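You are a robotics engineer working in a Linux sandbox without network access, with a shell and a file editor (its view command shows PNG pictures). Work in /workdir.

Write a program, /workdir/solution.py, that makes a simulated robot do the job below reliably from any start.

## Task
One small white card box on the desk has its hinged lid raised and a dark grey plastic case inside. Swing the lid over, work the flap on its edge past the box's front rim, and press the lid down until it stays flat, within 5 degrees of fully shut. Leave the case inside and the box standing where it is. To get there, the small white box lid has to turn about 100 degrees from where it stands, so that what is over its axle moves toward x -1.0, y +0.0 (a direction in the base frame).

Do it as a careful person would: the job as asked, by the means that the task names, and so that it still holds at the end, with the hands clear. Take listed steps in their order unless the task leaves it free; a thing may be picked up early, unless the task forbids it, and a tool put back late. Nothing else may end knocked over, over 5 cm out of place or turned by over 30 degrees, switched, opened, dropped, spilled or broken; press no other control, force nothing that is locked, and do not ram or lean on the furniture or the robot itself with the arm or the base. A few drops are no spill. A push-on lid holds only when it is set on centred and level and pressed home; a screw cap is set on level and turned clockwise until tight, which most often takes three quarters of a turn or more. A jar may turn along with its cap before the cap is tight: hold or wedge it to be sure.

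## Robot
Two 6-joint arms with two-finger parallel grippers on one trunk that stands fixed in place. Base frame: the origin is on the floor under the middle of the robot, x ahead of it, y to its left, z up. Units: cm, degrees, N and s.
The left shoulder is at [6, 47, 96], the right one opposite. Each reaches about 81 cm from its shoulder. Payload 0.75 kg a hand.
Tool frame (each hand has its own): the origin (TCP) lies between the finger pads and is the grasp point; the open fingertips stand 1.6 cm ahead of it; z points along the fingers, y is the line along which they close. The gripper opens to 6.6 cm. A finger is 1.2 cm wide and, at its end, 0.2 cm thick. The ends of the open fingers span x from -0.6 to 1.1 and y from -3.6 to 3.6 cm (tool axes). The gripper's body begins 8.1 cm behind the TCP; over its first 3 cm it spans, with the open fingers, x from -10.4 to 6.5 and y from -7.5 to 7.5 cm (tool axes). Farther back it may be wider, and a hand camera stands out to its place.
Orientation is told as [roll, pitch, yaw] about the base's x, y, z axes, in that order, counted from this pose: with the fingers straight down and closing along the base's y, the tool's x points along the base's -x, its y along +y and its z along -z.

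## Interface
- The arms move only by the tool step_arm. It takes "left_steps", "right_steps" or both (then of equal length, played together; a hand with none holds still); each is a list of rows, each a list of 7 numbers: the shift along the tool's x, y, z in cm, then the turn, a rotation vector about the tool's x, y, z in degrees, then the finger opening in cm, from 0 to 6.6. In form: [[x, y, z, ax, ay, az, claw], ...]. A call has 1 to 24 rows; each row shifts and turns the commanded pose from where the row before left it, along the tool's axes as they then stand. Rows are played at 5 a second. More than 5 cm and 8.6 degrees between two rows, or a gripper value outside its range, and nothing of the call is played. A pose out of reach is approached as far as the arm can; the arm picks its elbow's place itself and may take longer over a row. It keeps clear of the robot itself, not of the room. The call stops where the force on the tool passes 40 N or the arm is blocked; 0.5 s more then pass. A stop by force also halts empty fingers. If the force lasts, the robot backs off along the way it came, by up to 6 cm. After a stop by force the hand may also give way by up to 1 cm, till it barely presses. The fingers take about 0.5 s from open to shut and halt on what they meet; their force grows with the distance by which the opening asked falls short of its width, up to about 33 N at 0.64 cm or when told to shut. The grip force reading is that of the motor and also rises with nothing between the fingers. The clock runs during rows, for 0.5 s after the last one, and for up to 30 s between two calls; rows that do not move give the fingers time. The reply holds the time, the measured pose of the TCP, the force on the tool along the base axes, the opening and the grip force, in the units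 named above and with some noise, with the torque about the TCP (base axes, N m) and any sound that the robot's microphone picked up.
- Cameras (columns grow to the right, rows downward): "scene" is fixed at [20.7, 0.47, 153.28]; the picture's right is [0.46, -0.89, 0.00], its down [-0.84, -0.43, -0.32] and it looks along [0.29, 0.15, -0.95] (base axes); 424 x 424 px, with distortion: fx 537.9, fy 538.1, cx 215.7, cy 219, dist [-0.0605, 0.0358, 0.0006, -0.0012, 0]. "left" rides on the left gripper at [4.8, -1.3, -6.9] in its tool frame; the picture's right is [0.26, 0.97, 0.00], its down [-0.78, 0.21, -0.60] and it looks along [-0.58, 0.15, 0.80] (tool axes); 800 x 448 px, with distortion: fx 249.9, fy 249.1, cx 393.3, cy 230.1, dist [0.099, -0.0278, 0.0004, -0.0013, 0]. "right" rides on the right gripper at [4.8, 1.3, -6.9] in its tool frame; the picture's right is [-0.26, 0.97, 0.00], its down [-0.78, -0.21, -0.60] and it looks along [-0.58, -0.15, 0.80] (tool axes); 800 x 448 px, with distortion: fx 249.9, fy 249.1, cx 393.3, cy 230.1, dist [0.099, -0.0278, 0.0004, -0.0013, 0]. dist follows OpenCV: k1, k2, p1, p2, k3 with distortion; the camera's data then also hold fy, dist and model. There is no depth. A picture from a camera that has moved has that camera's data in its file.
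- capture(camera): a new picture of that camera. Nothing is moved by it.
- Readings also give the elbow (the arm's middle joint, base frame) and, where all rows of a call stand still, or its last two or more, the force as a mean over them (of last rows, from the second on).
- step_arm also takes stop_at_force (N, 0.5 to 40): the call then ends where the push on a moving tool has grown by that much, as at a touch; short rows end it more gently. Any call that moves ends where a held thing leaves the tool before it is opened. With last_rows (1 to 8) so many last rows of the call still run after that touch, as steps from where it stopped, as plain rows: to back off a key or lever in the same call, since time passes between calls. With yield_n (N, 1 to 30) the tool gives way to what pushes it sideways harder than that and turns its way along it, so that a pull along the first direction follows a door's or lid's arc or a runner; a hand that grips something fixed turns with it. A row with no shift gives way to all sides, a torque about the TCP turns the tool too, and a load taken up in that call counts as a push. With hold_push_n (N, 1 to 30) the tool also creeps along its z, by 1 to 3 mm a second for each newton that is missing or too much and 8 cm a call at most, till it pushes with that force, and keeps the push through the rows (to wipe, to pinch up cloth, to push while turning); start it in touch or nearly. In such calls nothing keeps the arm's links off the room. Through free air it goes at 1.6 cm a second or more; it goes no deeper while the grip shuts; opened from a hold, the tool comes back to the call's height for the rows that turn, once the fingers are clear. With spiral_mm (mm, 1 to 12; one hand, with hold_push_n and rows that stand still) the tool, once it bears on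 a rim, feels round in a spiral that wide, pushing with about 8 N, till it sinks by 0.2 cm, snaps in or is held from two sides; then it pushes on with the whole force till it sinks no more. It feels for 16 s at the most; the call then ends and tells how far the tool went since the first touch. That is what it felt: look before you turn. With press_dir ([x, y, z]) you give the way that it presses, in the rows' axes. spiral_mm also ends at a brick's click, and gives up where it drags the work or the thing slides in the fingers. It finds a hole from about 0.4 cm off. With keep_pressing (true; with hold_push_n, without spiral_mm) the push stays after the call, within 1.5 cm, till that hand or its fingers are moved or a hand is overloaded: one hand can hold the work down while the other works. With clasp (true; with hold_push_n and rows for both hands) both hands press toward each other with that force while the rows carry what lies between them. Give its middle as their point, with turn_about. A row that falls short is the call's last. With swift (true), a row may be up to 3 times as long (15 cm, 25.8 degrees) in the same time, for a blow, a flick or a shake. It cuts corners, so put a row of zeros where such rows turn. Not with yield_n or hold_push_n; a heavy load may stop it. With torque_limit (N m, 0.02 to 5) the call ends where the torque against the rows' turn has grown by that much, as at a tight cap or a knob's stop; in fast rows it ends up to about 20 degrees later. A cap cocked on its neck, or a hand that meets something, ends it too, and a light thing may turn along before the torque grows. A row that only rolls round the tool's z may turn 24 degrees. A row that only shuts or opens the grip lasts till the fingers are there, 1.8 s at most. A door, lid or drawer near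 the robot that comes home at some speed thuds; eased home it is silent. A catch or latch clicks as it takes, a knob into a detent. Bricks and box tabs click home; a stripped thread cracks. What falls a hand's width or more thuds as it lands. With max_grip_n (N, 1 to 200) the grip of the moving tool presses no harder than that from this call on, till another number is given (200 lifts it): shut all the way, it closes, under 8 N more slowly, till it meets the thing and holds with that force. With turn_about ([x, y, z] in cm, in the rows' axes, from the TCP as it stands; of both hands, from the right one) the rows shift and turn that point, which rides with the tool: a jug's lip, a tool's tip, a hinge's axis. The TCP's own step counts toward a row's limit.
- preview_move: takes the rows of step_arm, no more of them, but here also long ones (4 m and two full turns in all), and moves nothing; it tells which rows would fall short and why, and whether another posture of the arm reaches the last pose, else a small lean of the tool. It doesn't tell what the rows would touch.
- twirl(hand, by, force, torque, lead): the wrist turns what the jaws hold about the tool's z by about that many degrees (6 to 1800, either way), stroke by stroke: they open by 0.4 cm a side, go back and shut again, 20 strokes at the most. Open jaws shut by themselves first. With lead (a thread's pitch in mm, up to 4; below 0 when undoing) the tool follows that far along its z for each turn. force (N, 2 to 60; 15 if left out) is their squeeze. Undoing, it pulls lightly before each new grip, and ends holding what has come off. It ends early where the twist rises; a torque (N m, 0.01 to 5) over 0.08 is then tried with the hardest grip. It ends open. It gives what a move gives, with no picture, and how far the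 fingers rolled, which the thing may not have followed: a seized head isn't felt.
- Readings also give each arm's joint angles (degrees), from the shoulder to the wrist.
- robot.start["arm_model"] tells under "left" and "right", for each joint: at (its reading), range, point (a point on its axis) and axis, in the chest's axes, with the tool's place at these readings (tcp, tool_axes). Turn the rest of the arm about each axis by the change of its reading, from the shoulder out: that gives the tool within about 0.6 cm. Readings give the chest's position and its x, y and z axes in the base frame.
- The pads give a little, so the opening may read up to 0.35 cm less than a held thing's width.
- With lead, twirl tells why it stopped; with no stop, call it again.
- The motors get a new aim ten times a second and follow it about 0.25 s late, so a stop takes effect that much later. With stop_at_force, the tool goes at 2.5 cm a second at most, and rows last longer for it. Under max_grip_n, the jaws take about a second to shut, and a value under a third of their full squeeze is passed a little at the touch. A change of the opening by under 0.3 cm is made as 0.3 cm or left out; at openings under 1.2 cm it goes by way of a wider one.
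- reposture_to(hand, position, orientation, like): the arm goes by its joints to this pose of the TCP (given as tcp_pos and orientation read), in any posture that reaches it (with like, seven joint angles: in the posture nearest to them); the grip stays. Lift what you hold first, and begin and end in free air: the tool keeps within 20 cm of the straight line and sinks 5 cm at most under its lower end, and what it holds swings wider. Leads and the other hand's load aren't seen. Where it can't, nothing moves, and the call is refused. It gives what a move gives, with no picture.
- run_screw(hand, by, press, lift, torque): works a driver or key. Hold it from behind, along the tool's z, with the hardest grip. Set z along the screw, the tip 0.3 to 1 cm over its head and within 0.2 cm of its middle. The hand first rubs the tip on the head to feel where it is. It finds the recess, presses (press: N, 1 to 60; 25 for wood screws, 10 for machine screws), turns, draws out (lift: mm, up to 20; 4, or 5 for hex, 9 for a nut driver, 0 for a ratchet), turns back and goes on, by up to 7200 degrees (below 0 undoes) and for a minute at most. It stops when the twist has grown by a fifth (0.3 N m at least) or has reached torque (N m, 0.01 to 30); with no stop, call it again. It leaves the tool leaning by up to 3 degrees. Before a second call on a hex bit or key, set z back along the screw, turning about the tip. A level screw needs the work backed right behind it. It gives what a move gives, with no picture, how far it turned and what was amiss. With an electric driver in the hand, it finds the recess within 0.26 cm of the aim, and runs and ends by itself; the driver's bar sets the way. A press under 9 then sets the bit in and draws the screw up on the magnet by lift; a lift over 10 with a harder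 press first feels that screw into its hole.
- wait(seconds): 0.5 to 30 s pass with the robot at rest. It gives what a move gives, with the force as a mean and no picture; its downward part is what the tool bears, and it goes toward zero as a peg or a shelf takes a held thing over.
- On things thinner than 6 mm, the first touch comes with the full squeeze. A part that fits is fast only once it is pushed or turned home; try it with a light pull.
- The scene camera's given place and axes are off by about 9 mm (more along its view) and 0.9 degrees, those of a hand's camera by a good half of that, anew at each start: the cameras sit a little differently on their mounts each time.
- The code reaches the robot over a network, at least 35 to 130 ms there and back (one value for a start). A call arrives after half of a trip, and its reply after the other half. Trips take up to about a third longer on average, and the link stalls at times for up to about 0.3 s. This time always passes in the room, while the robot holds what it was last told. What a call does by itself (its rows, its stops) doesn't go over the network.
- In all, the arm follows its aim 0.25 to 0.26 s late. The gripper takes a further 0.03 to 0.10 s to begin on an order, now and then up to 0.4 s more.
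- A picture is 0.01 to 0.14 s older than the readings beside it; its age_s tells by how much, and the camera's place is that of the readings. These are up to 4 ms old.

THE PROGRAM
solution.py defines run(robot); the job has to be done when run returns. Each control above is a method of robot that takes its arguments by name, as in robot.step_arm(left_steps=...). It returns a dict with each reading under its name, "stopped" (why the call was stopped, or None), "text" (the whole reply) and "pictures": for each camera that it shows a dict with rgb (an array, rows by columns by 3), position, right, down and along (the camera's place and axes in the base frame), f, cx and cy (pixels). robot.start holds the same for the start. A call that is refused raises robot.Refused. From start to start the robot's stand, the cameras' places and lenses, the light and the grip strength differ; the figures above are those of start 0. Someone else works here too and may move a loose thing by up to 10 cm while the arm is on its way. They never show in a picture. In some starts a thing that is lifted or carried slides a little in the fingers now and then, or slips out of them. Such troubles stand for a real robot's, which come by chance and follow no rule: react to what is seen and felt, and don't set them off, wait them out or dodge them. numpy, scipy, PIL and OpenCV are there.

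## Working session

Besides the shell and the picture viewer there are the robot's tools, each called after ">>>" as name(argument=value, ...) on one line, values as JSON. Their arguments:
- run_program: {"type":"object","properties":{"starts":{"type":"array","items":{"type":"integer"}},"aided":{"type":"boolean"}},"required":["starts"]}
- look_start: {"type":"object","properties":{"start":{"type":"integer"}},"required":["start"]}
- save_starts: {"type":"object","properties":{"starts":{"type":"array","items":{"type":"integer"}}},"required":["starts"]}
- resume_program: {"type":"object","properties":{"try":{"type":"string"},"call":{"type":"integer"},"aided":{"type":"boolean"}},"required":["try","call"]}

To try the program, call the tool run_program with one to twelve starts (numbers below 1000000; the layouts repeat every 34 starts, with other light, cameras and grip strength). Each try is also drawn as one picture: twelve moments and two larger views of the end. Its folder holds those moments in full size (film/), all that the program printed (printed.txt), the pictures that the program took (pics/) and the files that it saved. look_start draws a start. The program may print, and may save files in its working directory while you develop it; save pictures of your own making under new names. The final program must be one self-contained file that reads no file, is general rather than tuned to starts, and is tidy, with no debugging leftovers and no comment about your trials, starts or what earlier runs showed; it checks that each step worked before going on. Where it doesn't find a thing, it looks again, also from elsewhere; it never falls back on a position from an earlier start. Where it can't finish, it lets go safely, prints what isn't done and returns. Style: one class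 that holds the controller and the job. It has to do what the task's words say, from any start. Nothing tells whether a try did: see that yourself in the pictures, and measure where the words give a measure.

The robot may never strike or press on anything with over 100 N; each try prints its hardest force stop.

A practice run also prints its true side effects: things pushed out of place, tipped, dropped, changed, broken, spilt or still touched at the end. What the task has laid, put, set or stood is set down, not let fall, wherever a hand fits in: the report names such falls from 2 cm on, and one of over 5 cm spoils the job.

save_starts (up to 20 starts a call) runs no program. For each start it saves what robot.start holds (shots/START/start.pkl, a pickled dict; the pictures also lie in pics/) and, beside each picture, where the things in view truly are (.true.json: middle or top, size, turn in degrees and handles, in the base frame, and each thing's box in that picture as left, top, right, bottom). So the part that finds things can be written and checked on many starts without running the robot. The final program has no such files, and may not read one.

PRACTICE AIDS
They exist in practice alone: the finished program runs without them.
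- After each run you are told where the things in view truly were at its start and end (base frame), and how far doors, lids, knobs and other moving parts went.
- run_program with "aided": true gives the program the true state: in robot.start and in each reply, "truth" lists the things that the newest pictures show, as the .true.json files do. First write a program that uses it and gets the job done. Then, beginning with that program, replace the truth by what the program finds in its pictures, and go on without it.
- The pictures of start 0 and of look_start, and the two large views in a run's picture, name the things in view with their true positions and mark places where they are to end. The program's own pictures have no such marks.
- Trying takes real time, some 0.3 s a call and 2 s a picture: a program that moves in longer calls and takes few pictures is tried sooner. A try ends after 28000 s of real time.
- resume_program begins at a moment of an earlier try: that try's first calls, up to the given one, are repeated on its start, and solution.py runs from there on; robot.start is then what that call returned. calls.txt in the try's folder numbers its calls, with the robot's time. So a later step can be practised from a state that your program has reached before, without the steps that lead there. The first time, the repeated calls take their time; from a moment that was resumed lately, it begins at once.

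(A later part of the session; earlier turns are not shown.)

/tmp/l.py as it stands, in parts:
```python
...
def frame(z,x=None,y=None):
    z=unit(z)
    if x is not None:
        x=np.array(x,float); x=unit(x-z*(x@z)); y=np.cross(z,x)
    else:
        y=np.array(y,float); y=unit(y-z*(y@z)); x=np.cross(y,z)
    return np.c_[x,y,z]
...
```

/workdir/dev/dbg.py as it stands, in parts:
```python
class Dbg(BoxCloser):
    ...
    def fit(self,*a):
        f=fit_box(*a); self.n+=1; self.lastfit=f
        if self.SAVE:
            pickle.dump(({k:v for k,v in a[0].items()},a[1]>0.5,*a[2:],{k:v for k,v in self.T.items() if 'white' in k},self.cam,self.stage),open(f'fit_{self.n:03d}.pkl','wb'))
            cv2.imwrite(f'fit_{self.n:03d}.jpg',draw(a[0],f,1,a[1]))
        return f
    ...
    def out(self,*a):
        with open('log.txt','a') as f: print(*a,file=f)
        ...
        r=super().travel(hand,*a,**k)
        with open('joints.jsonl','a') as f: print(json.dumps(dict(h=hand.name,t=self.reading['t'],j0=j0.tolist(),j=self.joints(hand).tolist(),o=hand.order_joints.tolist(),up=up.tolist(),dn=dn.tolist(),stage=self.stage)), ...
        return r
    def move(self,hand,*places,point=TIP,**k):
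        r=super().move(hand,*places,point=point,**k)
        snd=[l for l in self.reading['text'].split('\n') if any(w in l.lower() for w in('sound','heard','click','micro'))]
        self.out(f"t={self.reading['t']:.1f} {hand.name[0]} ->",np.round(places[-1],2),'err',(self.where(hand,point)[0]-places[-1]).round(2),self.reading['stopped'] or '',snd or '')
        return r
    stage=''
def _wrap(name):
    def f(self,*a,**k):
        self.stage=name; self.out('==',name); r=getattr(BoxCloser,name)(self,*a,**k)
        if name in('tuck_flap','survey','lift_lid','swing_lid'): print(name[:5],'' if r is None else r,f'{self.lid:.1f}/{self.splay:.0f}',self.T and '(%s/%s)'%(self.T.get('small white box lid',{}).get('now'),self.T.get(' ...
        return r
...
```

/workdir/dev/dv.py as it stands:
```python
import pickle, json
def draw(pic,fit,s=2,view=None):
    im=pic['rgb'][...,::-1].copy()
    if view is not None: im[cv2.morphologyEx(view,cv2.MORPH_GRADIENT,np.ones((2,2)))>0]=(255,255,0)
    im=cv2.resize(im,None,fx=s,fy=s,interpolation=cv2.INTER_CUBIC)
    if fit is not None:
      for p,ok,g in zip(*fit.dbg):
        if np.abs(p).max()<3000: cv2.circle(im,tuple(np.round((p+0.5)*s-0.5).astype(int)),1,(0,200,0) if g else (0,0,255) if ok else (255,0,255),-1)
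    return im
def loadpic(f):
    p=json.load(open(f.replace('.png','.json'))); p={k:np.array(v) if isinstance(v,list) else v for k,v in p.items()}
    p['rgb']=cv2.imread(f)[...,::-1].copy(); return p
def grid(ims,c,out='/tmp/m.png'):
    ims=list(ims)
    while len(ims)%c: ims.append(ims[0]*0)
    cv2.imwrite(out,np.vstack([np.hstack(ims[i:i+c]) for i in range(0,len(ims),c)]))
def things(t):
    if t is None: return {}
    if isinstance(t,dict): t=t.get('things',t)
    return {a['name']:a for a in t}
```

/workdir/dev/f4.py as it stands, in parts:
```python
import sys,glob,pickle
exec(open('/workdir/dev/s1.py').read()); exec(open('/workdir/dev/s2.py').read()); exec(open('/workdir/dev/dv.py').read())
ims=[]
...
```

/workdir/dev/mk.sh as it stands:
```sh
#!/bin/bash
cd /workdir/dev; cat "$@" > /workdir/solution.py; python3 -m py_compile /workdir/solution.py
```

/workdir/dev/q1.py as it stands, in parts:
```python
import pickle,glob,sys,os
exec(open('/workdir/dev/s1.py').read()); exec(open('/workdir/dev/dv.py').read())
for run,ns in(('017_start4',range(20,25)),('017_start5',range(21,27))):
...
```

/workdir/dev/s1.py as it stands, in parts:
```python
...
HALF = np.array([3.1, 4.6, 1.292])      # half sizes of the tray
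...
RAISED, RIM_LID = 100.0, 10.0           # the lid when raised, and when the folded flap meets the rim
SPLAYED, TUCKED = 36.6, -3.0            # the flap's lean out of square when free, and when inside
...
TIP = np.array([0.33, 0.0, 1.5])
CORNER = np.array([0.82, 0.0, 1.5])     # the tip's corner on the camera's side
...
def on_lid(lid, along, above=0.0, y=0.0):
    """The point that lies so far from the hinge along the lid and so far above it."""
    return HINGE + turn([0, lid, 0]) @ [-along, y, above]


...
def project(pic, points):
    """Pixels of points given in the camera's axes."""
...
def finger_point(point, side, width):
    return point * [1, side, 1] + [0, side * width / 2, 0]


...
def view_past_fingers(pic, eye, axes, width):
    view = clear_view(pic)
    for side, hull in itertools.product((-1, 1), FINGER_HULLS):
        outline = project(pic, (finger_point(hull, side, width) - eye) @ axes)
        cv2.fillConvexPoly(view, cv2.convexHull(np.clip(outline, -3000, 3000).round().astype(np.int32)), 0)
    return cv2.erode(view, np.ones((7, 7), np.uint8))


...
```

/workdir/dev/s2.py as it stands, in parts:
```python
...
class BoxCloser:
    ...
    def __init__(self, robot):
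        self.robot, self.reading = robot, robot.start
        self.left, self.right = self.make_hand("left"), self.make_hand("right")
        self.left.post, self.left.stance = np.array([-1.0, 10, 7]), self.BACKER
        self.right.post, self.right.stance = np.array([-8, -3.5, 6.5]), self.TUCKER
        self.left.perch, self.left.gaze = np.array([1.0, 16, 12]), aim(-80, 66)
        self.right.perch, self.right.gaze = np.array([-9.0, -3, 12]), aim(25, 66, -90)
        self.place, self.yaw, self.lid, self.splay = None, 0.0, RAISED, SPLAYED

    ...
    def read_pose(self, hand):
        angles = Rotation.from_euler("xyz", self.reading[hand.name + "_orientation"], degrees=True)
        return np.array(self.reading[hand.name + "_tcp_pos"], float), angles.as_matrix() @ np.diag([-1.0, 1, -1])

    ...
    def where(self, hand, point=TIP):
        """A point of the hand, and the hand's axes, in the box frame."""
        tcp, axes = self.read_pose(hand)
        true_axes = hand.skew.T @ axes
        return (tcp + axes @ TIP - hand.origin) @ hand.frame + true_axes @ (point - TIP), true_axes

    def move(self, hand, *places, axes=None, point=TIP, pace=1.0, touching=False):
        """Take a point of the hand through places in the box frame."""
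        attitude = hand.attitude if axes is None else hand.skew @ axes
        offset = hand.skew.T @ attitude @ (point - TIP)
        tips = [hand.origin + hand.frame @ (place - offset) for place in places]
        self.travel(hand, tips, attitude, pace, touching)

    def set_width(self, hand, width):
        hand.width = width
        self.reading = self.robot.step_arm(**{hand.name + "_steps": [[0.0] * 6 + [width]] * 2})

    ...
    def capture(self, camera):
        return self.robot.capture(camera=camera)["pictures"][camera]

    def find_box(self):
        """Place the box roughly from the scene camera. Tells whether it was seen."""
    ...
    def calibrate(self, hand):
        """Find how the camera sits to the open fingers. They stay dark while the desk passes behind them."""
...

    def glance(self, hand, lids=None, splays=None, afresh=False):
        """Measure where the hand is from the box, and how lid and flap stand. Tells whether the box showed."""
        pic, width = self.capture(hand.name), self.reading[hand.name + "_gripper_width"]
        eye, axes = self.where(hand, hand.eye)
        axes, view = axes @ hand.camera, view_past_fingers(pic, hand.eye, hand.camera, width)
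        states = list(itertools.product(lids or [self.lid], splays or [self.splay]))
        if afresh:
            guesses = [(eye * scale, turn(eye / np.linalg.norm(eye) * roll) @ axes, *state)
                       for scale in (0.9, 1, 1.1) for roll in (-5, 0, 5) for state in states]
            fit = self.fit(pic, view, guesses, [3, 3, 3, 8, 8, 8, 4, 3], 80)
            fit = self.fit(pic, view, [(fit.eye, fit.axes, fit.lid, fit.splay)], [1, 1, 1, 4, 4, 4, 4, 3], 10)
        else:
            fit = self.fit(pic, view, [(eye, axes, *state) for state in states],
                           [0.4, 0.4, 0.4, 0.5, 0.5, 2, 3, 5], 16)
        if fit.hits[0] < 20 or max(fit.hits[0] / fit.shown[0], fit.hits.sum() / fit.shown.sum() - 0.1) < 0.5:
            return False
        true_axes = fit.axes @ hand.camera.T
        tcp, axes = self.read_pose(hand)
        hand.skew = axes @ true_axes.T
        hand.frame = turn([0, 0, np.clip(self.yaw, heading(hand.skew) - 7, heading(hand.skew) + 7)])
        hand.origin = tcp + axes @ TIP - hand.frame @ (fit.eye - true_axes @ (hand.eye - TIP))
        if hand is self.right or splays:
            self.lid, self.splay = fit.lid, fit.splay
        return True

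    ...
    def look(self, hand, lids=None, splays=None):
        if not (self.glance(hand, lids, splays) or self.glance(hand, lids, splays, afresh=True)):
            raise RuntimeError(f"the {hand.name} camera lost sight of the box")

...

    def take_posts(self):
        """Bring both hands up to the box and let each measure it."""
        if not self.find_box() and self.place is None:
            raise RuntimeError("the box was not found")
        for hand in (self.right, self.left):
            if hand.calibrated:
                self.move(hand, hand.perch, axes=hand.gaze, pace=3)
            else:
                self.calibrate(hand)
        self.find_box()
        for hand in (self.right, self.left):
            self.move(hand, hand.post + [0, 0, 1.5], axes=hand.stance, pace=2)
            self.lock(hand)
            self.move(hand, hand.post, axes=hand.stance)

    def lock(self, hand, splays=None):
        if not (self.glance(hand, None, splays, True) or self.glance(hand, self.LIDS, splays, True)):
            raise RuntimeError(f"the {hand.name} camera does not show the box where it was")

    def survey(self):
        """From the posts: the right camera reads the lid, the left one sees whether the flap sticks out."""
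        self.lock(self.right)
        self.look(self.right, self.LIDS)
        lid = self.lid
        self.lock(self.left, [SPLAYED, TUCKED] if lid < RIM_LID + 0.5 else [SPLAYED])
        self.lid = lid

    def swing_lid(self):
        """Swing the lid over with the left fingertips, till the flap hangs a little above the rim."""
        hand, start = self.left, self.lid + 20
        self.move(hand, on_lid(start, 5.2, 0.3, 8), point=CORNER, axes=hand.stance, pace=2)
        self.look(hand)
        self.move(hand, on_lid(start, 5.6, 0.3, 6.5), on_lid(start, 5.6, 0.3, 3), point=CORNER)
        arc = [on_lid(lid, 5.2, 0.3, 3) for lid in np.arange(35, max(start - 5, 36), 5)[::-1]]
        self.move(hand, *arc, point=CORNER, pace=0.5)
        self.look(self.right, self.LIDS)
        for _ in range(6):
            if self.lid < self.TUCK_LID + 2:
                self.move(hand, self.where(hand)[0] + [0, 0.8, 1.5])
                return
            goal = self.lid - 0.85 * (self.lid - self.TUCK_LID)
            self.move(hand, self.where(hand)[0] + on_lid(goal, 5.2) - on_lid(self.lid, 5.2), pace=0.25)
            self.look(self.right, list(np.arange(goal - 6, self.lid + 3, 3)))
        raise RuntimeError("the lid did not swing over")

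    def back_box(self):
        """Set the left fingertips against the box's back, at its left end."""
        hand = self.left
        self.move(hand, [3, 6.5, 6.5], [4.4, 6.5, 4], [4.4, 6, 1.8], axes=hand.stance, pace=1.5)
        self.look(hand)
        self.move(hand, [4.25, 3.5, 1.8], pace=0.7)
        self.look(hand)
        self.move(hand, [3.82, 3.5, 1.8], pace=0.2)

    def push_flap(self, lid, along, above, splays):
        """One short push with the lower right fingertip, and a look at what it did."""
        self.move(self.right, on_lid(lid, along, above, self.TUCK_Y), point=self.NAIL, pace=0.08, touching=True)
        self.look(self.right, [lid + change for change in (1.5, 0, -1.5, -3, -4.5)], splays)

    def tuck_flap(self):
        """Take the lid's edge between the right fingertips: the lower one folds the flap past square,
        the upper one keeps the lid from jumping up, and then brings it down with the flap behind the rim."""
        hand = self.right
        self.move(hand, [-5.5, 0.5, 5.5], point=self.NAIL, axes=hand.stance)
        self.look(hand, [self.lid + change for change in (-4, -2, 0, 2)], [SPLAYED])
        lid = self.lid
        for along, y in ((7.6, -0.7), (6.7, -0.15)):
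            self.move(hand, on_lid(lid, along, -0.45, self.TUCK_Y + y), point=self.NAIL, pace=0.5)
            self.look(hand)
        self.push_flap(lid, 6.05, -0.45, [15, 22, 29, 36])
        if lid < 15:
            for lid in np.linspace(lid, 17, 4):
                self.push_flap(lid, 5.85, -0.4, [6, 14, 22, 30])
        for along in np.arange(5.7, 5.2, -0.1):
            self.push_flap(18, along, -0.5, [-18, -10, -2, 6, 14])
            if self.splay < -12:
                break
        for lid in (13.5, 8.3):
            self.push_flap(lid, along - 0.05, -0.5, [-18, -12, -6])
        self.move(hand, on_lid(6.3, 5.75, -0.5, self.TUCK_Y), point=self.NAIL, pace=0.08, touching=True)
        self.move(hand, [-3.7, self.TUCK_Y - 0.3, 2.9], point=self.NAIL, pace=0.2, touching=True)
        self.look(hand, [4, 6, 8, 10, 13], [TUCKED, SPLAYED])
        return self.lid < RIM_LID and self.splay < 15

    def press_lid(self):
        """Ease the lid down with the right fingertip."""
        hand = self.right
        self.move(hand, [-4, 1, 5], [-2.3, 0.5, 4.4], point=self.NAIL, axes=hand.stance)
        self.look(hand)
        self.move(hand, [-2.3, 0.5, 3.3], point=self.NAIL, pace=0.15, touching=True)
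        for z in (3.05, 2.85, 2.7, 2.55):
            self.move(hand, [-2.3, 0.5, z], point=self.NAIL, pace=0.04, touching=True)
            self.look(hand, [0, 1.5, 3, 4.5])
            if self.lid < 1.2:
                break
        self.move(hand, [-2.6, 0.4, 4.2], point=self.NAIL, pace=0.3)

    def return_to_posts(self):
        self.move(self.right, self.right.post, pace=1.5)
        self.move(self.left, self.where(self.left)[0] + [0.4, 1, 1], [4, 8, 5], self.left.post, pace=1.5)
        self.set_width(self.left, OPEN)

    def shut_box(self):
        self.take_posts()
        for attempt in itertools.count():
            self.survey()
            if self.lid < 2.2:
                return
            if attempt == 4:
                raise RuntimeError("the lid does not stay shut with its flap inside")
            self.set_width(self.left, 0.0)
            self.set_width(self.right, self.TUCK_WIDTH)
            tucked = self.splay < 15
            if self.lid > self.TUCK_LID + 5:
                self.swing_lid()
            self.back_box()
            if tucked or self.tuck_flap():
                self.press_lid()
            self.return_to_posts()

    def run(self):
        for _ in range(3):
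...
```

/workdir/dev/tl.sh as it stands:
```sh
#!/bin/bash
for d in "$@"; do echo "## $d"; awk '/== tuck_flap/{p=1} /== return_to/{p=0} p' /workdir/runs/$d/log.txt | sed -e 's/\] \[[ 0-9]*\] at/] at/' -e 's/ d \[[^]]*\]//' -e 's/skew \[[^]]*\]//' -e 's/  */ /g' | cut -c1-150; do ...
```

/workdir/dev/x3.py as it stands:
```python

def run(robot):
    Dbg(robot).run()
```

View /tmp/m.png

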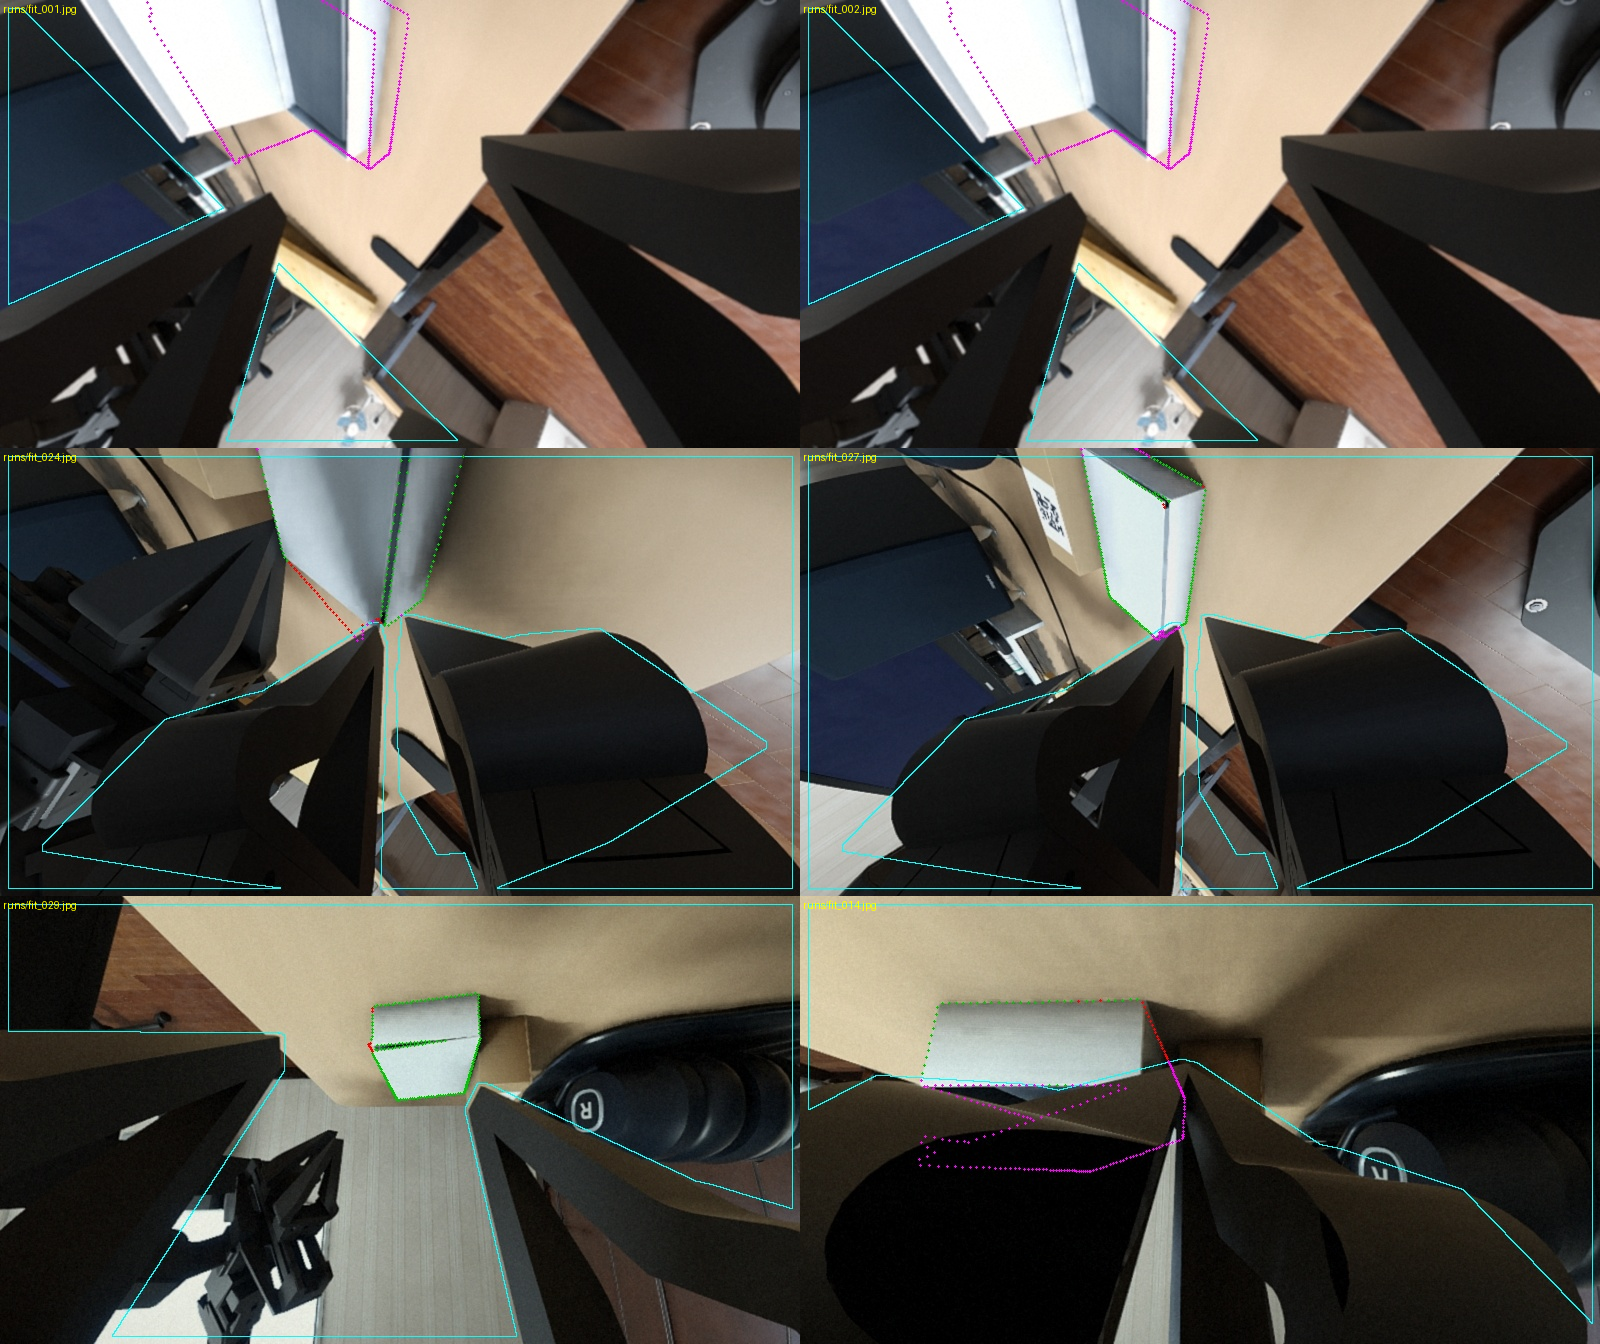

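```bash
cd /workdir && cp dev/s2.py dev/s2_d.py && python3 - <<'E'
p='dev/s1.py'; s=open(p).read()
s=s.replace('''        outline = project(pic, (finger_point(hull, side, width) - eye) @ axes)
        cv2.fillConvexPoly(view, cv2.convexHull(np.clip(outline, -3000, 3000).round().astype(np.int32)), 0)
''','''        corners = (finger_point(hull, side, width) - eye) @ axes
        points = np.vstack([np.linspace(a, b, 12) for a, b in itertools.combinations(corners, 2)])
        outline = project(pic, points[points[:, 2] > 0.35 * np.linalg.norm(points, axis=1)])
        cv2.fillConvexPoly(view, cv2.convexHull(outline.round().astype(np.int32)), 0)
''')
open(p,'w').write(s)
p='dev/s2.py'; s=open(p).read()
s=s.replace("self.left.post, self.left.stance = np.array([-1.0, 10, 7])","self.left.post, self.left.stance = np.array([-4.3, 9.5, 6.5])")
a=s.index("    def glance"); b=s.index("        states = list(itertools.product(lids")
s=s[:a]+'''    def sight(self, hand):
        """A hand's picture, the part of it that the fingers leave free, and the camera in the box frame."""
        pic, width = self.capture(hand.name), self.reading[hand.name + "_gripper_width"]
        eye, axes = self.where(hand, hand.eye)
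        return pic, view_past_fingers(pic, hand.eye, hand.camera, width), eye, axes @ hand.camera

    def glance(self, hand, lids=None, splays=None, afresh=False):
        """Measure where the hand is from the box, and how lid and flap stand. Tells whether the box showed."""
        pic, view, eye, axes = self.sight(hand)
'''+s[b:]
s=s.replace("if hand is self.right or splays:","if hand is self.right:")
a=s.index("    def take_posts"); b=s.index("    def swing_lid")
s=s[:a]+'''    def take_posts(self):
        """Bring both hands up to the box and let each measure it."""
        if not self.find_box() and self.place is None:
            raise RuntimeError("the box was not found")
        for hand in (self.right, self.left):
            if hand.calibrated:
                self.move(hand, hand.perch, axes=hand.gaze, pace=3)
            else:
                self.calibrate(hand)
        for hand in (self.right, self.left):
            self.move(hand, hand.post + [0, 0, 5], axes=hand.stance, pace=2)
            self.lock(hand)
            self.move(hand, hand.post, axes=hand.stance)

    def lock(self, hand):
        if not (self.glance(hand, afresh=True) or self.glance(hand, self.LIDS, afresh=True)):
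            raise RuntimeError(f"the {hand.name} camera does not show the box where it was")

    def survey(self):
        """From the posts: the right camera reads the lid, the left one sees whether the flap sticks out."""
        self.lock(self.right)
        self.look(self.right, self.LIDS)
        self.lock(self.left)
        self.splay = SPLAYED
        if self.lid < RIM_LID + 1:
            pic, view, eye, axes = self.sight(self.left)
            fits = [self.fit(pic, view, [(eye, axes, self.lid, splay)], [0.4, 0.4, 0.4, 0.5, 0.5, 2, 1, 1], 10)
                    for splay in (TUCKED, SPLAYED)]
            self.splay = min(fits, key=lambda fit: (fit.shown - fit.hits).sum()).splay
            print('[',*[(f.hits.astype(int).tolist(),int((f.shown-f.hits).sum())) for f in fits],']',end=' ')
            self.look(self.right, [self.lid - 1.5, self.lid, self.lid + 1.5])

'''+s[b:]
a=s.index("    def back_box"); b=s.index("    def push_flap")
s=s[:a]+'''    def back_box(self):
        """Ease the left fingertips against the box's back, at its left end, till the right camera sees it stir."""
        hand = self.left
        self.move(hand, [4.5, 7, 6.5], axes=hand.stance, pace=1.5)
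        self.look(hand)
        self.move(hand, [4.5, 6, 1.9], [4.4, 3.5, 1.9])
        before = self.far_corner()
        for x in np.arange(4.0, 3.0, -0.17):
            self.move(hand, [x, 3.5, 1.9], pace=0.15, touching=True)
            if (self.far_corner() - before)[0] < -0.06:
                return
        raise RuntimeError("the left fingers did not meet the box's back")

    def far_corner(self):
        """Where the right camera sees the box's rear left corner, in the base frame."""
        hand = self.right
        self.look(hand)
        tcp, axes = self.read_pose(hand)
        return tcp + axes @ TIP + hand.skew @ (HALF - self.where(hand)[0])

'''+s[b:]
a=s.index("        for lid in (13.5, 8.3):"); b=s.index("    def press_lid")
s=s[:a]+'''        self.push_flap(13.5, along + 0.05, -0.5, [-18, -12, -6])
        self.move(hand, *(on_lid(lid, along, -0.5, self.TUCK_Y) for lid, along in ((8.5, along + 0.05), (6.5, 5.75))),
                  point=self.NAIL, pace=0.08, touching=True)
        self.move(hand, [-3.05, self.TUCK_Y, 2.95], [-3.9, self.TUCK_Y - 0.4, 3.6], point=self.NAIL, pace=0.15,
                  touching=True)
        self.move(self.left, self.where(self.left)[0] + [0.5, 1, 1], [4.3, 8, 5], pace=1.5)

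'''+s[b:]
s=s.replace('''        self.move(self.left, self.where(self.left)[0] + [0.4, 1, 1], [4, 8, 5], self.left.post, pace=1.5)
''','''        self.move(self.left, self.left.post, pace=1.5)
''')
a=s.index("            self.set_width(self.left, 0.0)"); b=s.index("            self.return_to_posts()")
s=s[:a]+'''            self.set_width(self.right, self.TUCK_WIDTH)
            if self.splay < 15:
                self.press_lid()
            else:
                self.set_width(self.left, 0.0)
                if self.lid > self.TUCK_LID + 5:
                    self.swing_lid()
                self.back_box()
                self.tuck_flap()
'''+s[b:]
s=s.replace("if attempt == 4:","if attempt == 5:")
s=s.replace("        self.move(hand, on_lid(start, 5.2, 0.3, 8), point=CORNER","        self.move(hand, on_lid(start, 5.2, 0.3, 8.5), point=CORNER")
open(p,'w').write(s)
p='dev/dbg.py'; s=open(p).read()
s=s.replace("snd or '')","snd or '',('L',self.where(self.left)[0].round(2)) if self.stage=='tuck_flap' else '')")
s=s.replace("    stage=''","    def far_corner(self):\n        r=super().far_corner(); self.out('corner',r.round(3)); return r\n    stage=''")
open(p,'w').write(s)
E
cat > dev/x5.py <<'E'

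class Low(Dbg):
    def swing_lid(self):
        self.TUCK_LID={0:3.0,1:5.5,2:8.0}[int(abs(self.robot.start['truth'] and things(self.robot.start['truth'])['small white box']['centre'][1]))%3 if 0 else {6:0,-4:1,1:2}[round(things(self.robot.start['truth'])['small white box']['centre'][1])]]
        Dbg.swing_lid(self); self.TUCK_LID=19.0
        self.return_to_posts(); self.survey(); self.set_width(self.left,0.0)
def run(robot):
    Low(robot).run()
E
dev/mk.sh s1.py s2.py dv.py dbg.py x3.py; sed -n '/def shut_box/,/def run/p' dev/s2.py
```

```text
    def shut_box(self):
        self.take_posts()
        for attempt in itertools.count():
            self.survey()
            if self.lid < 2.2:
                return
            if attempt == 5:
                raise RuntimeError("the lid does not stay shut with its flap inside")
            self.set_width(self.right, self.TUCK_WIDTH)
            if self.splay < 15:
                self.press_lid()
            else:
                self.set_width(self.left, 0.0)
                if self.lid > self.TUCK_LID + 5:
                    self.swing_lid()
                self.back_box()
                self.tuck_flap()
            self.return_to_posts()

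    def run(self):
```

>>> run_program(starts=[8,9,10], aided=true)

```text
start 8: the program ran to its end; ended at 112 s after 82 calls; force stops 0; side effects: none; picture: runs/019_start8/film.png
truly, at the start (base frame, cm): small white box lid middle [49.0, 1.1, 76.4], turned to 99.6 degrees (shut 0.0, open 150.0); small white box tuck flap middle [49.1, 1.1, 79.5], turned to -36.6 degrees (shut -40.0, open 20.0); board case middle [45.5, 1.0, 72.0], turned -90.0 degrees; brown camera box middle [50.5, 0.1, 73.0], turned -91.0 degrees; small white box middle [45.4, 1.0, 71.9], turned -90.0 degrees; brown camera box lid middle [52.0, 0.1, 73.0], turned to -0.0 degrees (shut 0.0, open 150.0); right ear cup middle [61.7, -1.9, 75.6], turned to 0.0 degrees (shut 0.0, open 25.0); headphones middle [64.6, -8.9, 74.4], turned -90.0 degrees; left ear cup middle [67.5, -1.9, 75.6], turned to -0.0 degrees (shut 0.0, open -25.0); desk crank middle [35.7, 4.6, 60.2], turned to -0.0 degrees (shut 0.0, open 14400.0); headphone pouch middle [69.5, -4.2, 71.2], turned -90.0 degrees; right speaker grille middle [76.1, 23.3, 84.9], turned -91.0 degrees; computer mouse middle [40.8, 30.5, 59.0], turned -77.0 degrees; mouse mat middle [43.9, 30.4, 56.9], turned -90.0 degrees
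truly, at the end (base frame, cm): small white box lid middle [45.8, 0.8, 73.3], turned to -0.0 degrees (shut 0.0, open 150.0); brown camera box middle [50.7, -0.3, 73.0], turned -86.0 degrees; small white box middle [45.8, 0.8, 71.9], turned -85.0 degrees; brown camera box lid middle [52.2, -0.2, 73.0], turned to -0.0 degrees (shut 0.0, open 150.0); right ear cup middle [61.7, -1.9, 75.6], turned to 0.0 degrees (shut 0.0, open 25.0); headphones middle [64.6, -8.9, 74.4], turned -90.0 degrees; left ear cup middle [67.5, -1.9, 75.6], turned to -0.0 degrees (shut 0.0, open -25.0); desk crank middle [35.7, 4.6, 60.2], turned to -0.0 degrees (shut 0.0, open 14400.0); right speaker grille middle [76.1, 23.3, 84.9], turned -91.0 degrees; headphone pouch middle [69.5, -4.2, 71.2], turned -90.0 degrees; computer mouse middle [40.8, 30.5, 59.0], turned -77.0 degrees; mouse mat middle [43.9, 30.4, 56.9], turned -90.0 degrees
truly, parts that move: small white box lid turns from 0 (shut) to 150 (open) degrees: 99.6 at the start, -0 to 99.6 on the way, -0 at the end; small white box tuck flap turns from -40 (shut) to 20 (open) degrees: -36.6 at the start, -36.9 to 20 on the way, -0.2 at the end; brown camera box lid turns from 0 (shut) to 150 (open) degrees: -0 at the start, -0 to -0 on the way, -0 at the end; right ear cup turns from 0 (shut) to 25 (open) degrees: 0 at the start, 0 to 0 on the way, 0 at the end; left ear cup turns from 0 (shut) to -25 (open) degrees: -0 at the start, -0 to -0 on the way, -0 at the end; desk crank turns from 0 (shut) to 14400 (open) degrees: -0 at the start, -0 to -0 on the way, -0 at the end; right key slides from 0 (shut) to 4 (open) mm: -0 at the start, -0 to -0 on the way, -0 at the end; down key slides from 0 (shut) to 4 (open) mm: -0 at the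 start, -0 to -0 on the way, -0 at the end
surve  100.2/37 (99.6/-36.6); swing  19.5/37 (19.5/-36.9); tuck_  17.6/-20 (17.4/20.0); [ ([115, 92, 1], 3) ([85, 89, 1], 44) ] surve  6.0/-4 (5.8/4.1); [ ([48, 99, 0], 2) ([55, 66, 0], 43) ] surve  -0.5/-3 (-0.0/-0.2); The box is shut: its flap is inside and its lid within 0.5 degrees of flat.

start 9: the program ran to its end; ended at 107 s after 82 calls; force stops 0; side effects: none; picture: runs/019_start9/film.png
truly, at the start (base frame, cm): small white box lid middle [54.0, 6.1, 76.4], turned to 99.6 degrees (shut 0.0, open 150.0); small white box tuck flap middle [54.1, 6.1, 79.5], turned to -36.6 degrees (shut -40.0, open 20.0); board case middle [50.5, 6.0, 72.0], turned -90.0 degrees; small white box middle [50.4, 6.0, 71.9], turned -90.0 degrees; brown camera box middle [55.5, 5.1, 73.0], turned -91.0 degrees; brown camera box lid middle [57.0, 5.1, 73.0], turned to -0.0 degrees (shut 0.0, open 150.0); right ear cup middle [66.7, 3.1, 75.6], turned to 0.0 degrees (shut 0.0, open 25.0); headphones middle [69.6, -3.9, 74.4], turned -90.0 degrees; desk crank middle [40.7, 9.6, 60.2], turned to -0.0 degrees (shut 0.0, open 14400.0); left ear cup middle [72.5, 3.1, 75.6], turned to -0.0 degrees (shut 0.0, open -25.0); right speaker grille middle [81.1, 28.3, 84.9], turned -91.0 degrees; computer mouse middle [45.8, 35.5, 59.0], turned -77.0 degrees; headphone pouch middle [74.5, 0.8, 71.2], turned -90.0 degrees; mouse mat middle [48.9, 35.4, 56.9], turned -90.0 degrees; right key middle [39.6, 47.0, 59.3], slid to -0.0 (shut 0.0, open 0.4); wooden writing slope middle [55.7, 62.4, 74.1], turned -89.0 degrees
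truly, at the end (base frame, cm): small white box lid middle [50.4, 6.3, 73.3], turned to -0.0 degrees (shut 0.0, open 150.0); brown camera box middle [55.5, 4.7, 73.0], turned -88.0 degrees; small white box middle [50.4, 6.3, 71.9], turned -88.0 degrees; brown camera box lid middle [57.0, 4.7, 73.0], turned to -0.0 degrees (shut 0.0, open 150.0); right ear cup middle [66.7, 3.1, 75.6], turned to 0.0 degrees (shut 0.0, open 25.0); headphones middle [69.6, -3.9, 74.4], turned -90.0 degrees; desk crank middle [40.7, 9.6, 60.2], turned to -0.0 degrees (shut 0.0, open 14400.0); left ear cup middle [72.5, 3.1, 75.6], turned to -0.0 degrees (shut 0.0, open -25.0); right speaker grille middle [81.1, 28.3, 84.9], turned -91.0 degrees; computer mouse middle [45.8, 35.5, 59.0], turned -77.0 degrees; headphone pouch middle [74.5, 0.8, 71.2], turned -90.0 degrees; mouse mat middle [48.9, 35.4, 56.9], turned -90.0 degrees; right key middle [39.6, 47.0, 59.3], slid to -0.0 (shut 0.0, open 0.4); wooden writing slope middle [55.7, 62.4, 74.1], turned -89.0 degrees; Up key middle [41.5, 48.9, 59.4], slid to -0.0 (shut 0.0, open 0.4)
truly, parts that move: small white box lid turns from 0 (shut) to 150 (open) degrees: 99.6 at the start, -0 to 99.6 on the way, -0 at the end; small white box tuck flap turns from -40 (shut) to 20 (open) degrees: -36.6 at the start, -36.9 to 20 on the way, -0.2 at the end; brown camera box lid turns from 0 (shut) to 150 (open) degrees: -0 at the start, -0 to -0 on the way, -0 at the end; right ear cup turns from 0 (shut) to 25 (open) degrees: 0 at the start, 0 to 0 on the way, 0 at the end; desk crank turns from 0 (shut) to 14400 (open) degrees: -0 at the start, -0 to -0 on the way, -0 at the end; left ear cup turns from 0 (shut) to -25 (open) degrees: -0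 at the start, -0 to -0 on the way, -0 at the end; right key slides from 0 (shut) to 4 (open) mm: -0 at the start, -0 to -0 on the way, -0 at the end; Up key slides from 0 (shut) to 4 (open) mm: -0 at the start, -0 to -0 on the way, -0 at the end
surve  100.3/37 (99.6/-36.6); swing  18.8/34 (18.6/-36.9); tuck_  13.1/-20 (13.5/20.0); [ ([108, 90, 1], 34) ([83, 86, 3], 43) ] surve  6.2/-3 (5.7/4.0); [ ([70, 101, 0], 23) ([25, 70, 38], 60) ] surve  -0.0/-3 (-0.0/-0.2); The box is shut: its flap is inside and its lid within 0.0 degrees of flat.

start 10: the program ran to its end; ended at 108 s after 87 calls; force stops 0; side effects: none; picture: runs/019_start10/film.png
truly, at the start (base frame, cm): small white box lid middle [49.0, -3.9, 76.4], turned to 99.6 degrees (shut 0.0, open 150.0); small white box tuck flap middle [49.1, -3.9, 79.5], turned to -36.6 degrees (shut -40.0, open 20.0); board case middle [45.5, -4.0, 72.0], turned -90.0 degrees; brown camera box middle [50.5, -4.9, 73.0], turned -91.0 degrees; small white box middle [45.4, -4.0, 71.9], turned -90.0 degrees; brown camera box lid middle [52.0, -4.9, 73.0], turned to -0.0 degrees (shut 0.0, open 150.0); right ear cup middle [61.7, -6.9, 75.6], turned to 0.0 degrees (shut 0.0, open 25.0); headphones middle [64.6, -13.9, 74.4], turned -90.0 degrees; left ear cup middle [67.5, -6.9, 75.6], turned to -0.0 degrees (shut 0.0, open -25.0); desk crank middle [35.7, -0.4, 60.2], turned to -0.0 degrees (shut 0.0, open 14400.0)
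truly, at the end (base frame, cm): small white box lid middle [45.6, -3.8, 73.3], turned to -0.0 degrees (shut 0.0, open 150.0); brown camera box middle [50.5, -5.1, 73.0], turned -90.0 degrees; small white box middle [45.6, -3.8, 71.9], turned -89.0 degrees; brown camera box lid middle [52.0, -5.1, 73.0], turned to -0.0 degrees (shut 0.0, open 150.0); right ear cup middle [61.7, -6.9, 75.6], turned to 0.0 degrees (shut 0.0, open 25.0); headphones middle [64.6, -13.9, 74.4], turned -90.0 degrees; left ear cup middle [67.5, -6.9, 75.6], turned to -0.0 degrees (shut 0.0, open -25.0); desk crank middle [35.7, -0.4, 60.2], turned to -0.0 degrees (shut 0.0, open 14400.0)
truly, parts that move: small white box lid turns from 0 (shut) to 150 (open) degrees: 99.6 at the start, -0 to 99.6 on the way, -0 at the end; small white box tuck flap turns from -40 (shut) to 20 (open) degrees: -36.6 at the start, -36.9 to 20 on the way, -0.2 at the end; brown camera box lid turns from 0 (shut) to 150 (open) degrees: -0 at the start, -0 to -0 on the way, -0 at the end; right ear cup turns from 0 (shut) to 25 (open) degrees: 0 at the start, 0 to 0 on the way, 0 at the end; left ear cup turns from 0 (shut) to -25 (open) degrees: -0 at the start, -0 to -0 on the way, -0 at the end; desk crank turns from 0 (shut) to 14400 (open) degrees: -0 at the start, -0 to -0 on the way, -0 at the end; right key slides from 0 (shut) to 4 (open) mm: -0 at the start, -0 to -0 on the way, -0 at the end; down key slides from 0 (shut) to 4 (open) mm: -0 at the start, -0 to -0 on the way, -0 at the end
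surve  100.4/37 (99.6/-36.6); swing  18.4/36 (18.1/-36.9); tuck_  13.0/-20 (12.6/20.0); [ ([111, 111, 2], 21) ([86, 90, 0], 45) ] surve  7.3/-2 (6.7/4.4); [ ([84, 65, 0], 7) ([41, 59, 25], 35) ] surve  0.2/-3 (-0.0/-0.2); The box is shut: its flap is inside and its lid within 0.2 degrees of flat.
```

```bash
cd /workdir && for s in 8 9 10; do echo "## $s"; awk '/== back_box/{p=1} /== return_to/{p=0} p' runs/019_start$s/log.txt | sed -e 's/\] \[[ 0-9]*\] at/] at/' -e 's/skew \[[^]]*\]//' -e 's/array//' -e 's/  */ /g' | cut -c1-170; done
```

```text
## 8
== back_box
t=37.5 l -> [4.5 7. 6.5] err [-0.07 -0.03 0.01] 
 #13 l ok lid 21.4 sp 37 [70 49 5] at [4.68 7.88 6.97] d [0.25 0.91 0.46] TRUE [45.4, 1.0, 71.9] -90.0 lid 19.2 splay 36.9
t=40.2 l -> [4.4 3.5 1.9] err [ 0.08 -0.03 0.03] 
 #14 r ok lid 19.3 sp 37 [93 62 31] at [-8.11 -4.61 5.43] d [ 0.04 -0.01 0.02] TRUE [45.4, 1.0, 71.9] -90.0 lid 19.2 splay 36.9
corner [48.725 5.225 71.748]
t=42.1 l -> [4. 3.5 1.9] err [ 0.05 0.03 -0.13] 
 #15 r ok lid 19.3 sp 37 [94 66 30] at [-8.11 -4.44 5.43] d [-0. 0.17 -0.01] TRUE [45.3, 1.0, 71.9] -89.0 lid 19.2 splay 36.9
corner [48.558 5.268 71.775]
== tuck_flap
t=44.5 r -> [-5.5 0.5 5.5] err [-0.01 -0.19 -0.04] ('L', ([3.97, 3.5 , 1.79]))
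 #16 r ok lid 19.2 sp 37 [63 43 28] at [-5.37 0.44 5.43] d [ 0.14 0.12 -0.03] TRUE [45.2, 1.0, 71.9] -88.0 lid 19.2 splay 36.9
t=46.6 r -> [-4.19 2.6 4.73] err [ 0.04 -0.13 -0.25] ('L', ([3.96, 3.49, 1.82]))
 #17 r ok lid 19.4 sp 36 [49 37 24] at [-4.09 2.43 4.5 ] d [ 0.07 -0.04 0.02] s 1.38 o 0.90 TRUE [45.2, 1.0, 71.9] -88.0 lid 19.2 splay 36.9
t=48.3 r -> [-3.34 3.15 4.43] err [ 0.1 0.02 -0.06] ('L', ([3.96, 3.48, 1.86]))
 #18 r ok lid 19.4 sp 35 [48 34 17] at [-3.19 3.13 4.4 ] d [ 0.05 -0.03 0.02] s 0.70 o 0.31 TRUE [45.2, 1.0, 71.9] -88.0 lid 19.2 splay 36.9
t=50.8 r -> [-2.73 3.3 4.22] err [0.03 0.03 0.02] ('L', ([3.95, 3.48, 1.91]))
 #19 r ok lid 19.7 sp 8 [47 33 16] at [-2.74 3.3 4.19] d [-0.03 -0.03 -0.04] s 0.48 o 0.09 TRUE [45.2, 1.0, 71.9] -89.0 lid 19.2 splay 6.8
t=52.7 r -> [-2.45 3.3 3.94] err [-0.24 0.08 0.06] ('L', ([3.98, 3.53, 1.94]))
 #20 r ok lid 16.0 sp 5 [45 35 17] at [-2.73 3.27 4.03] d [-0.05 -0.11 0.03] s 0.24 o 0.11 TRUE [45.3, 1.1, 71.9] -89.0 lid 15.7 splay 5.7
t=54.4 r -> [-2.35 3.3 3.91] err [-0.23 0.11 0.05] ('L', ([4.1 , 3.6 , 1.97]))
 #21 r ok lid 15.6 sp -1 [44 35 17] at [-2.73 3.28 3.95] d [-0.15 -0.12 -0.01] s 0.25 o 0.11 TRUE [45.3, 1.2, 72.0] -90.0 lid 15.3 splay 0.4
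t=56.7 r -> [-2.26 3.3 3.88] err [-0.11 0.25 0.1 ] ('L', ([4.26, 3.69, 2.02]))
 #22 r ok lid 19.1 sp -20 [43 33 16] at [-2.52 3.65 3.97] d [-0.15 0.1 -0.01] s 0.54 o 0.07 TRUE [45.6, 1.2, 72.0] -88.0 lid 18.9 splay -20.0
t=59.1 r -> [-2.38 3.3 3.46] err [-0.12 0.34 0.22] ('L', ([4.24, 3.66, 2.07]))
 #23 r ok lid 17.6 sp -20 [41 30 16] at [-2.55 3.63 3.67] d [-0.04 -0.01 -0.01] s 0.70 o 0.08 TRUE [45.6, 1.2, 72.0] -88.0 lid 17.4 splay -20.0
t=62.6 r -> [-2.64 3.3 2.81] err [ 0. 0.02 -0.06] ('L', ([4.3 , 3.58, 2.26]))
t=66.3 r -> [-3.9 2.9 3.6] err [ 0.05 -0.05 -0.24] ('L', ([4.15, 3.45, 2.32]))
t=67.7 l -> [4.3 8. 5. ] err [-0.03 -0.04 -0.11] ('L', ([4.27, 7.96, 4.89]))
## 9
== back_box
t=35.0 l -> [4.5 7. 6.5] err [-0.11 0.14 -0.04] 
 #13 l ok lid 20.4 sp 35 [80 58 5] at [4.67 8.1 6.89] d [0.28 0.96 0.43] TRUE [50.4, 6.0, 71.9] -90.0 lid 18.3 splay 36.9
t=37.6 l -> [4.4 3.5 1.9] err [ 0.11 -0.15 -0.14] 
 #14 r ok lid 18.4 sp 35 [125 87 36] at [-7.96 -4.51 5.15] d [ 0.01 0.02 -0.03] TRUE [50.4, 6.0, 71.9] -90.0 lid 18.3 splay 36.9
corner [52.426 11.963 72.356]
t=39.7 l -> [4. 3.5 1.9] err [ 0.04 0.12 -0.25] 
 #15 r ok lid 18.4 sp 34 [124 81 33] at [-7.99 -4.21 5.14] d [-0.02 0.29 0.03] TRUE [50.2, 6.1, 71.9] -87.0 lid 18.3 splay 36.9
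corner [52.073 12.113 72.339]
== tuck_flap
t=42.1 r -> [-5.5 0.5 5.5] err [ 0.03 -0.17 -0.14] ('L', ([4.01, 3.59, 1.7 ]))
 #16 r ok lid 18.2 sp 36 [80 50 31] at [-5.23 0.21 5.28] d [ 0.24 -0.12 -0.09] TRUE [50.2, 6.1, 71.9] -87.0 lid 18.3 splay 36.9
t=44.1 r -> [-4.23 2.6 4.6 ] err [ 0.03 -0.07 -0.1 ] ('L', ([3.99, 3.55, 1.75]))
 #17 r ok lid 18.4 sp 36 [60 42 28] at [-4.04 2.55 4.47] d [ 0.16 0.03 -0.03] s 1.27 o 0.92 TRUE [50.2, 6.1, 71.9] -87.0 lid 18.3 splay 36.9
t=45.3 r -> [-3.37 3.15 4.32] err [ 0.08 -0.11 -0.15] ('L', ([3.99, 3.54, 1.78]))
 #18 r ok lid 18.7 sp 35 [55 39 23] at [-3.28 3.06 4.17] d [0.02 0.01 0. ] s 0.83 o 0.23 TRUE [50.2, 6.1, 71.9] -87.0 lid 18.3 splay 36.9
t=47.9 r -> [-2.76 3.3 4.12] err [0.01 0.13 0.01] ('L', ([4.02, 3.56, 1.85]))
 #19 r ok lid 19.1 sp 11 [56 36 22] at [-2.77 3.4 4.08] d [-0.03 -0.04 -0.04] s 0.54 o 0.06 TRUE [50.2, 6.1, 71.9] -88.0 lid 18.1 splay 8.8
t=49.8 r -> [-2.45 3.3 3.94] err [-0.24 0.21 -0.13] ('L', ([4.07, 3.59, 1.9 ]))
 #20 r ok lid 15.1 sp 2 [55 39 21] at [-2.76 3.38 3.81] d [-0.07 -0.13 0.01] s 0.35 o 0.09 TRUE [50.2, 6.2, 72.0] -89.0 lid 14.4 splay 1.6
t=51.4 r -> [-2.35 3.3 3.91] err [-0.31 0.19 -0.18] ('L', ([4.12, 3.57, 1.94]))
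 #21 r ok lid 14.9 sp -5 [52 37 21] at [-2.74 3.42 3.71] d [-0.08 -0.07 -0.01] s 0.41 o 0.09 TRUE [50.3, 6.3, 72.0] -89.0 lid 14.0 splay -5.2
t=53.0 r -> [-2.26 3.3 3.88] err [-0.34 0.19 -0.15] ('L', ([4.15, 3.58, 1.98]))
 #22 r ok lid 16.2 sp -20 [55 37 22] at [-2.6 3.46 3.74] d [-0.01 -0.03 0.01] s 0.49 o 0.09 TRUE [50.3, 6.3, 71.9] -89.0 lid 15.8 splay -20.0
t=55.1 r -> [-2.38 3.3 3.46] err [-0.14 0.29 0.04] ('L', ([4.2 , 3.61, 2.06]))
 #23 r ok lid 13.1 sp -20 [48 50 19] at [-2.63 3.36 3.53] d [-0.1 -0.23 0.03] s 0.39 o 0.05 TRUE [50.3, 6.4, 71.9] -90.0 lid 13.5 splay -20.0
t=59.0 r -> [-2.64 3.3 2.81] err [ 0.08 -0.02 -0.1 ] ('L', ([4.26, 3.59, 2.17]))
t=62.4 r -> [-3.9 2.9 3.6] err [ 0. -0.09 -0.28] ('L', ([4.19, 3.48, 2.24]))
t=63.9 l -> [4.3 8. 5. ] err [-0.14 -0.01 -0.24] ('L', ([4.16, 7.99, 4.76]))
## 10
== back_box
t=36.8 l -> [4.5 7. 6.5] err [ 0.1 -0.16 0.13] 
 #14 l BAD lid 17.4 sp 37 [57 44 0] at [4.6 6.84 6.63] d [0. 0. 0.] TRUE [45.4, -4.0, 71.9] -90.0 lid 16.4 splay 36.9
 #16 l ok lid 16.1 sp 35 [71 61 0] at [4.53 7.51 6.51] d [-0.08 0.67 -0.12] TRUE [45.4, -4.0, 71.9] -90.0 lid 16.4 splay 36.9
t=39.7 l -> [4.4 3.5 1.9] err [ 0.05 -0.15 0.16] 
 #17 r ok lid 16.7 sp 37 [103 75 32] at [-8.05 -4.41 5.74] d [0.02 0.03 0.01] TRUE [45.4, -4.0, 71.9] -90.0 lid 16.4 splay 36.9
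corner [48.937 -0.819 71.58 ]
t=41.5 l -> [4. 3.5 1.9] err [-0.03 0.09 -0.28] 
 #18 r ok lid 16.8 sp 37 [104 77 32] at [-8.05 -4.41 5.73] d [-0.01 0. 0.01] TRUE [45.4, -4.0, 71.9] -90.0 lid 16.4 splay 36.9
corner [48.936 -0.808 71.582]
t=42.7 l -> [3.83 3.5 1.9 ] err [ 0.03 0.11 -0.27] 
 #19 r ok lid 16.8 sp 37 [105 76 32] at [-8.05 -4.38 5.73] d [-0. 0.03 0. ] TRUE [45.4, -3.9, 71.9] -89.0 lid 16.4 splay 36.9
corner [48.899 -0.778 71.587]
t=43.9 l -> [3.66 3.5 1.9 ] err [ 0.03 0.09 -0.21] 
 #20 r ok lid 16.8 sp 38 [105 74 31] at [-8.04 -4.26 5.72] d [ 0.02 0.14 -0.01] TRUE [45.3, -4.0, 71.9] -89.0 lid 16.4 splay 36.9
corner [48.766 -0.762 71.604]
== tuck_flap
t=46.4 r -> [-5.5 0.5 5.5] err [-0.19 -0.03 -0.19] ('L', ([3.65, 3.57, 1.74]))
 #21 r ok lid 16.5 sp 36 [73 46 29] at [-5.61 0.28 5.22] d [ 0.08 -0.19 -0.08] TRUE [45.3, -4.0, 71.9] -89.0 lid 16.4 splay 36.9
t=48.4 r -> [-4.28 2.6 4.38] err [ 0. -0.11 -0.14] ('L', ([3.63, 3.54, 1.79]))
 #22 r ok lid 16.5 sp 35 [57 39 27] at [-4.23 2.47 4.2 ] d [ 0.05 -0.01 -0.04] TRUE [45.3, -4.0, 71.9] -89.0 lid 16.4 splay 36.9
t=49.8 r -> [-3.42 3.15 4.12] err [-0.06 -0.01 -0.15] ('L', ([3.63, 3.53, 1.82]))
 #23 r ok lid 16.5 sp 34 [48 37 20] at [-3.48 3.13 3.93] d [-0.01 -0.02 -0.05] s 0.95 o 0.34 TRUE [45.3, -4.0, 71.9] -89.0 lid 16.4 splay 36.9
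t=52.3 r -> [-2.8 3.3 3.94] err [-0.15 0.1 -0.05] ('L', ([3.65, 3.53, 1.87]))
 #24 r ok lid 16.5 sp 18 [50 35 19] at [-2.94 3.32 3.93] d [ 0. -0.08 0.04] s 0.51 o 0.15 TRUE [45.3, -4.0, 71.9] -89.0 lid 16.1 splay 21.3
t=54.2 r -> [-2.45 3.3 3.94] err [-0.22 0.19 -0.06] ('L', ([3.77, 3.6 , 1.91]))
 #25 r ok lid 14.3 sp 7 [49 38 19] at [-2.78 3.34 3.83] d [-0.12 -0.15 -0.05] s 0.27 o 0.10 TRUE [45.4, -3.8, 72.0] -90.0 lid 13.8 splay 8.8
t=56.1 r -> [-2.35 3.3 3.91] err [-0.25 0.26 -0.18] ('L', ([3.91, 3.64, 1.99]))
 #26 r ok lid 13.8 sp -0 [46 36 19] at [-2.77 3.37 3.7 ] d [-0.16 -0.19 -0.02] s 0.32 o 0.09 TRUE [45.5, -3.7, 72.0] -91.0 lid 13.2 splay 0.9
t=58.1 r -> [-2.26 3.3 3.88] err [-0.3 0.33 -0.08] ('L', ([3.97, 3.61, 2.03]))
 #27 r ok lid 16.2 sp -20 [50 35 20] at [-2.59 3.51 3.78] d [-0.03 -0.12 -0.02] s 0.44 o 0.08 TRUE [45.4, -3.6, 72.0] -92.0 lid 15.7 splay -19.6
t=60.3 r -> [-2.38 3.3 3.46] err [-0.16 0.18 -0.03] ('L', ([4.03, 3.65, 2.05]))
 #28 r ok lid 13.0 sp -20 [44 34 19] at [-2.63 3.51 3.4 ] d [-0.08 0.04 -0.03] s 0.50 o 0.07 TRUE [45.5, -3.6, 72.0] -91.0 lid 12.6 splay -20.0
t=63.6 r -> [-2.64 3.3 2.81] err [-0.13 -0.02 -0.14] ('L', ([3.93, 3.56, 2.13]))
t=66.8 r -> [-3.9 2.9 3.6] err [-0.04 -0.16 -0.24] ('L', ([3.85, 3.47, 2.2 ]))
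t=68.4 l -> [4.3 8. 5. ] err [ 0.07 -0.04 -0.22] ('L', ([4.37, 7.96, 4.78]))
```

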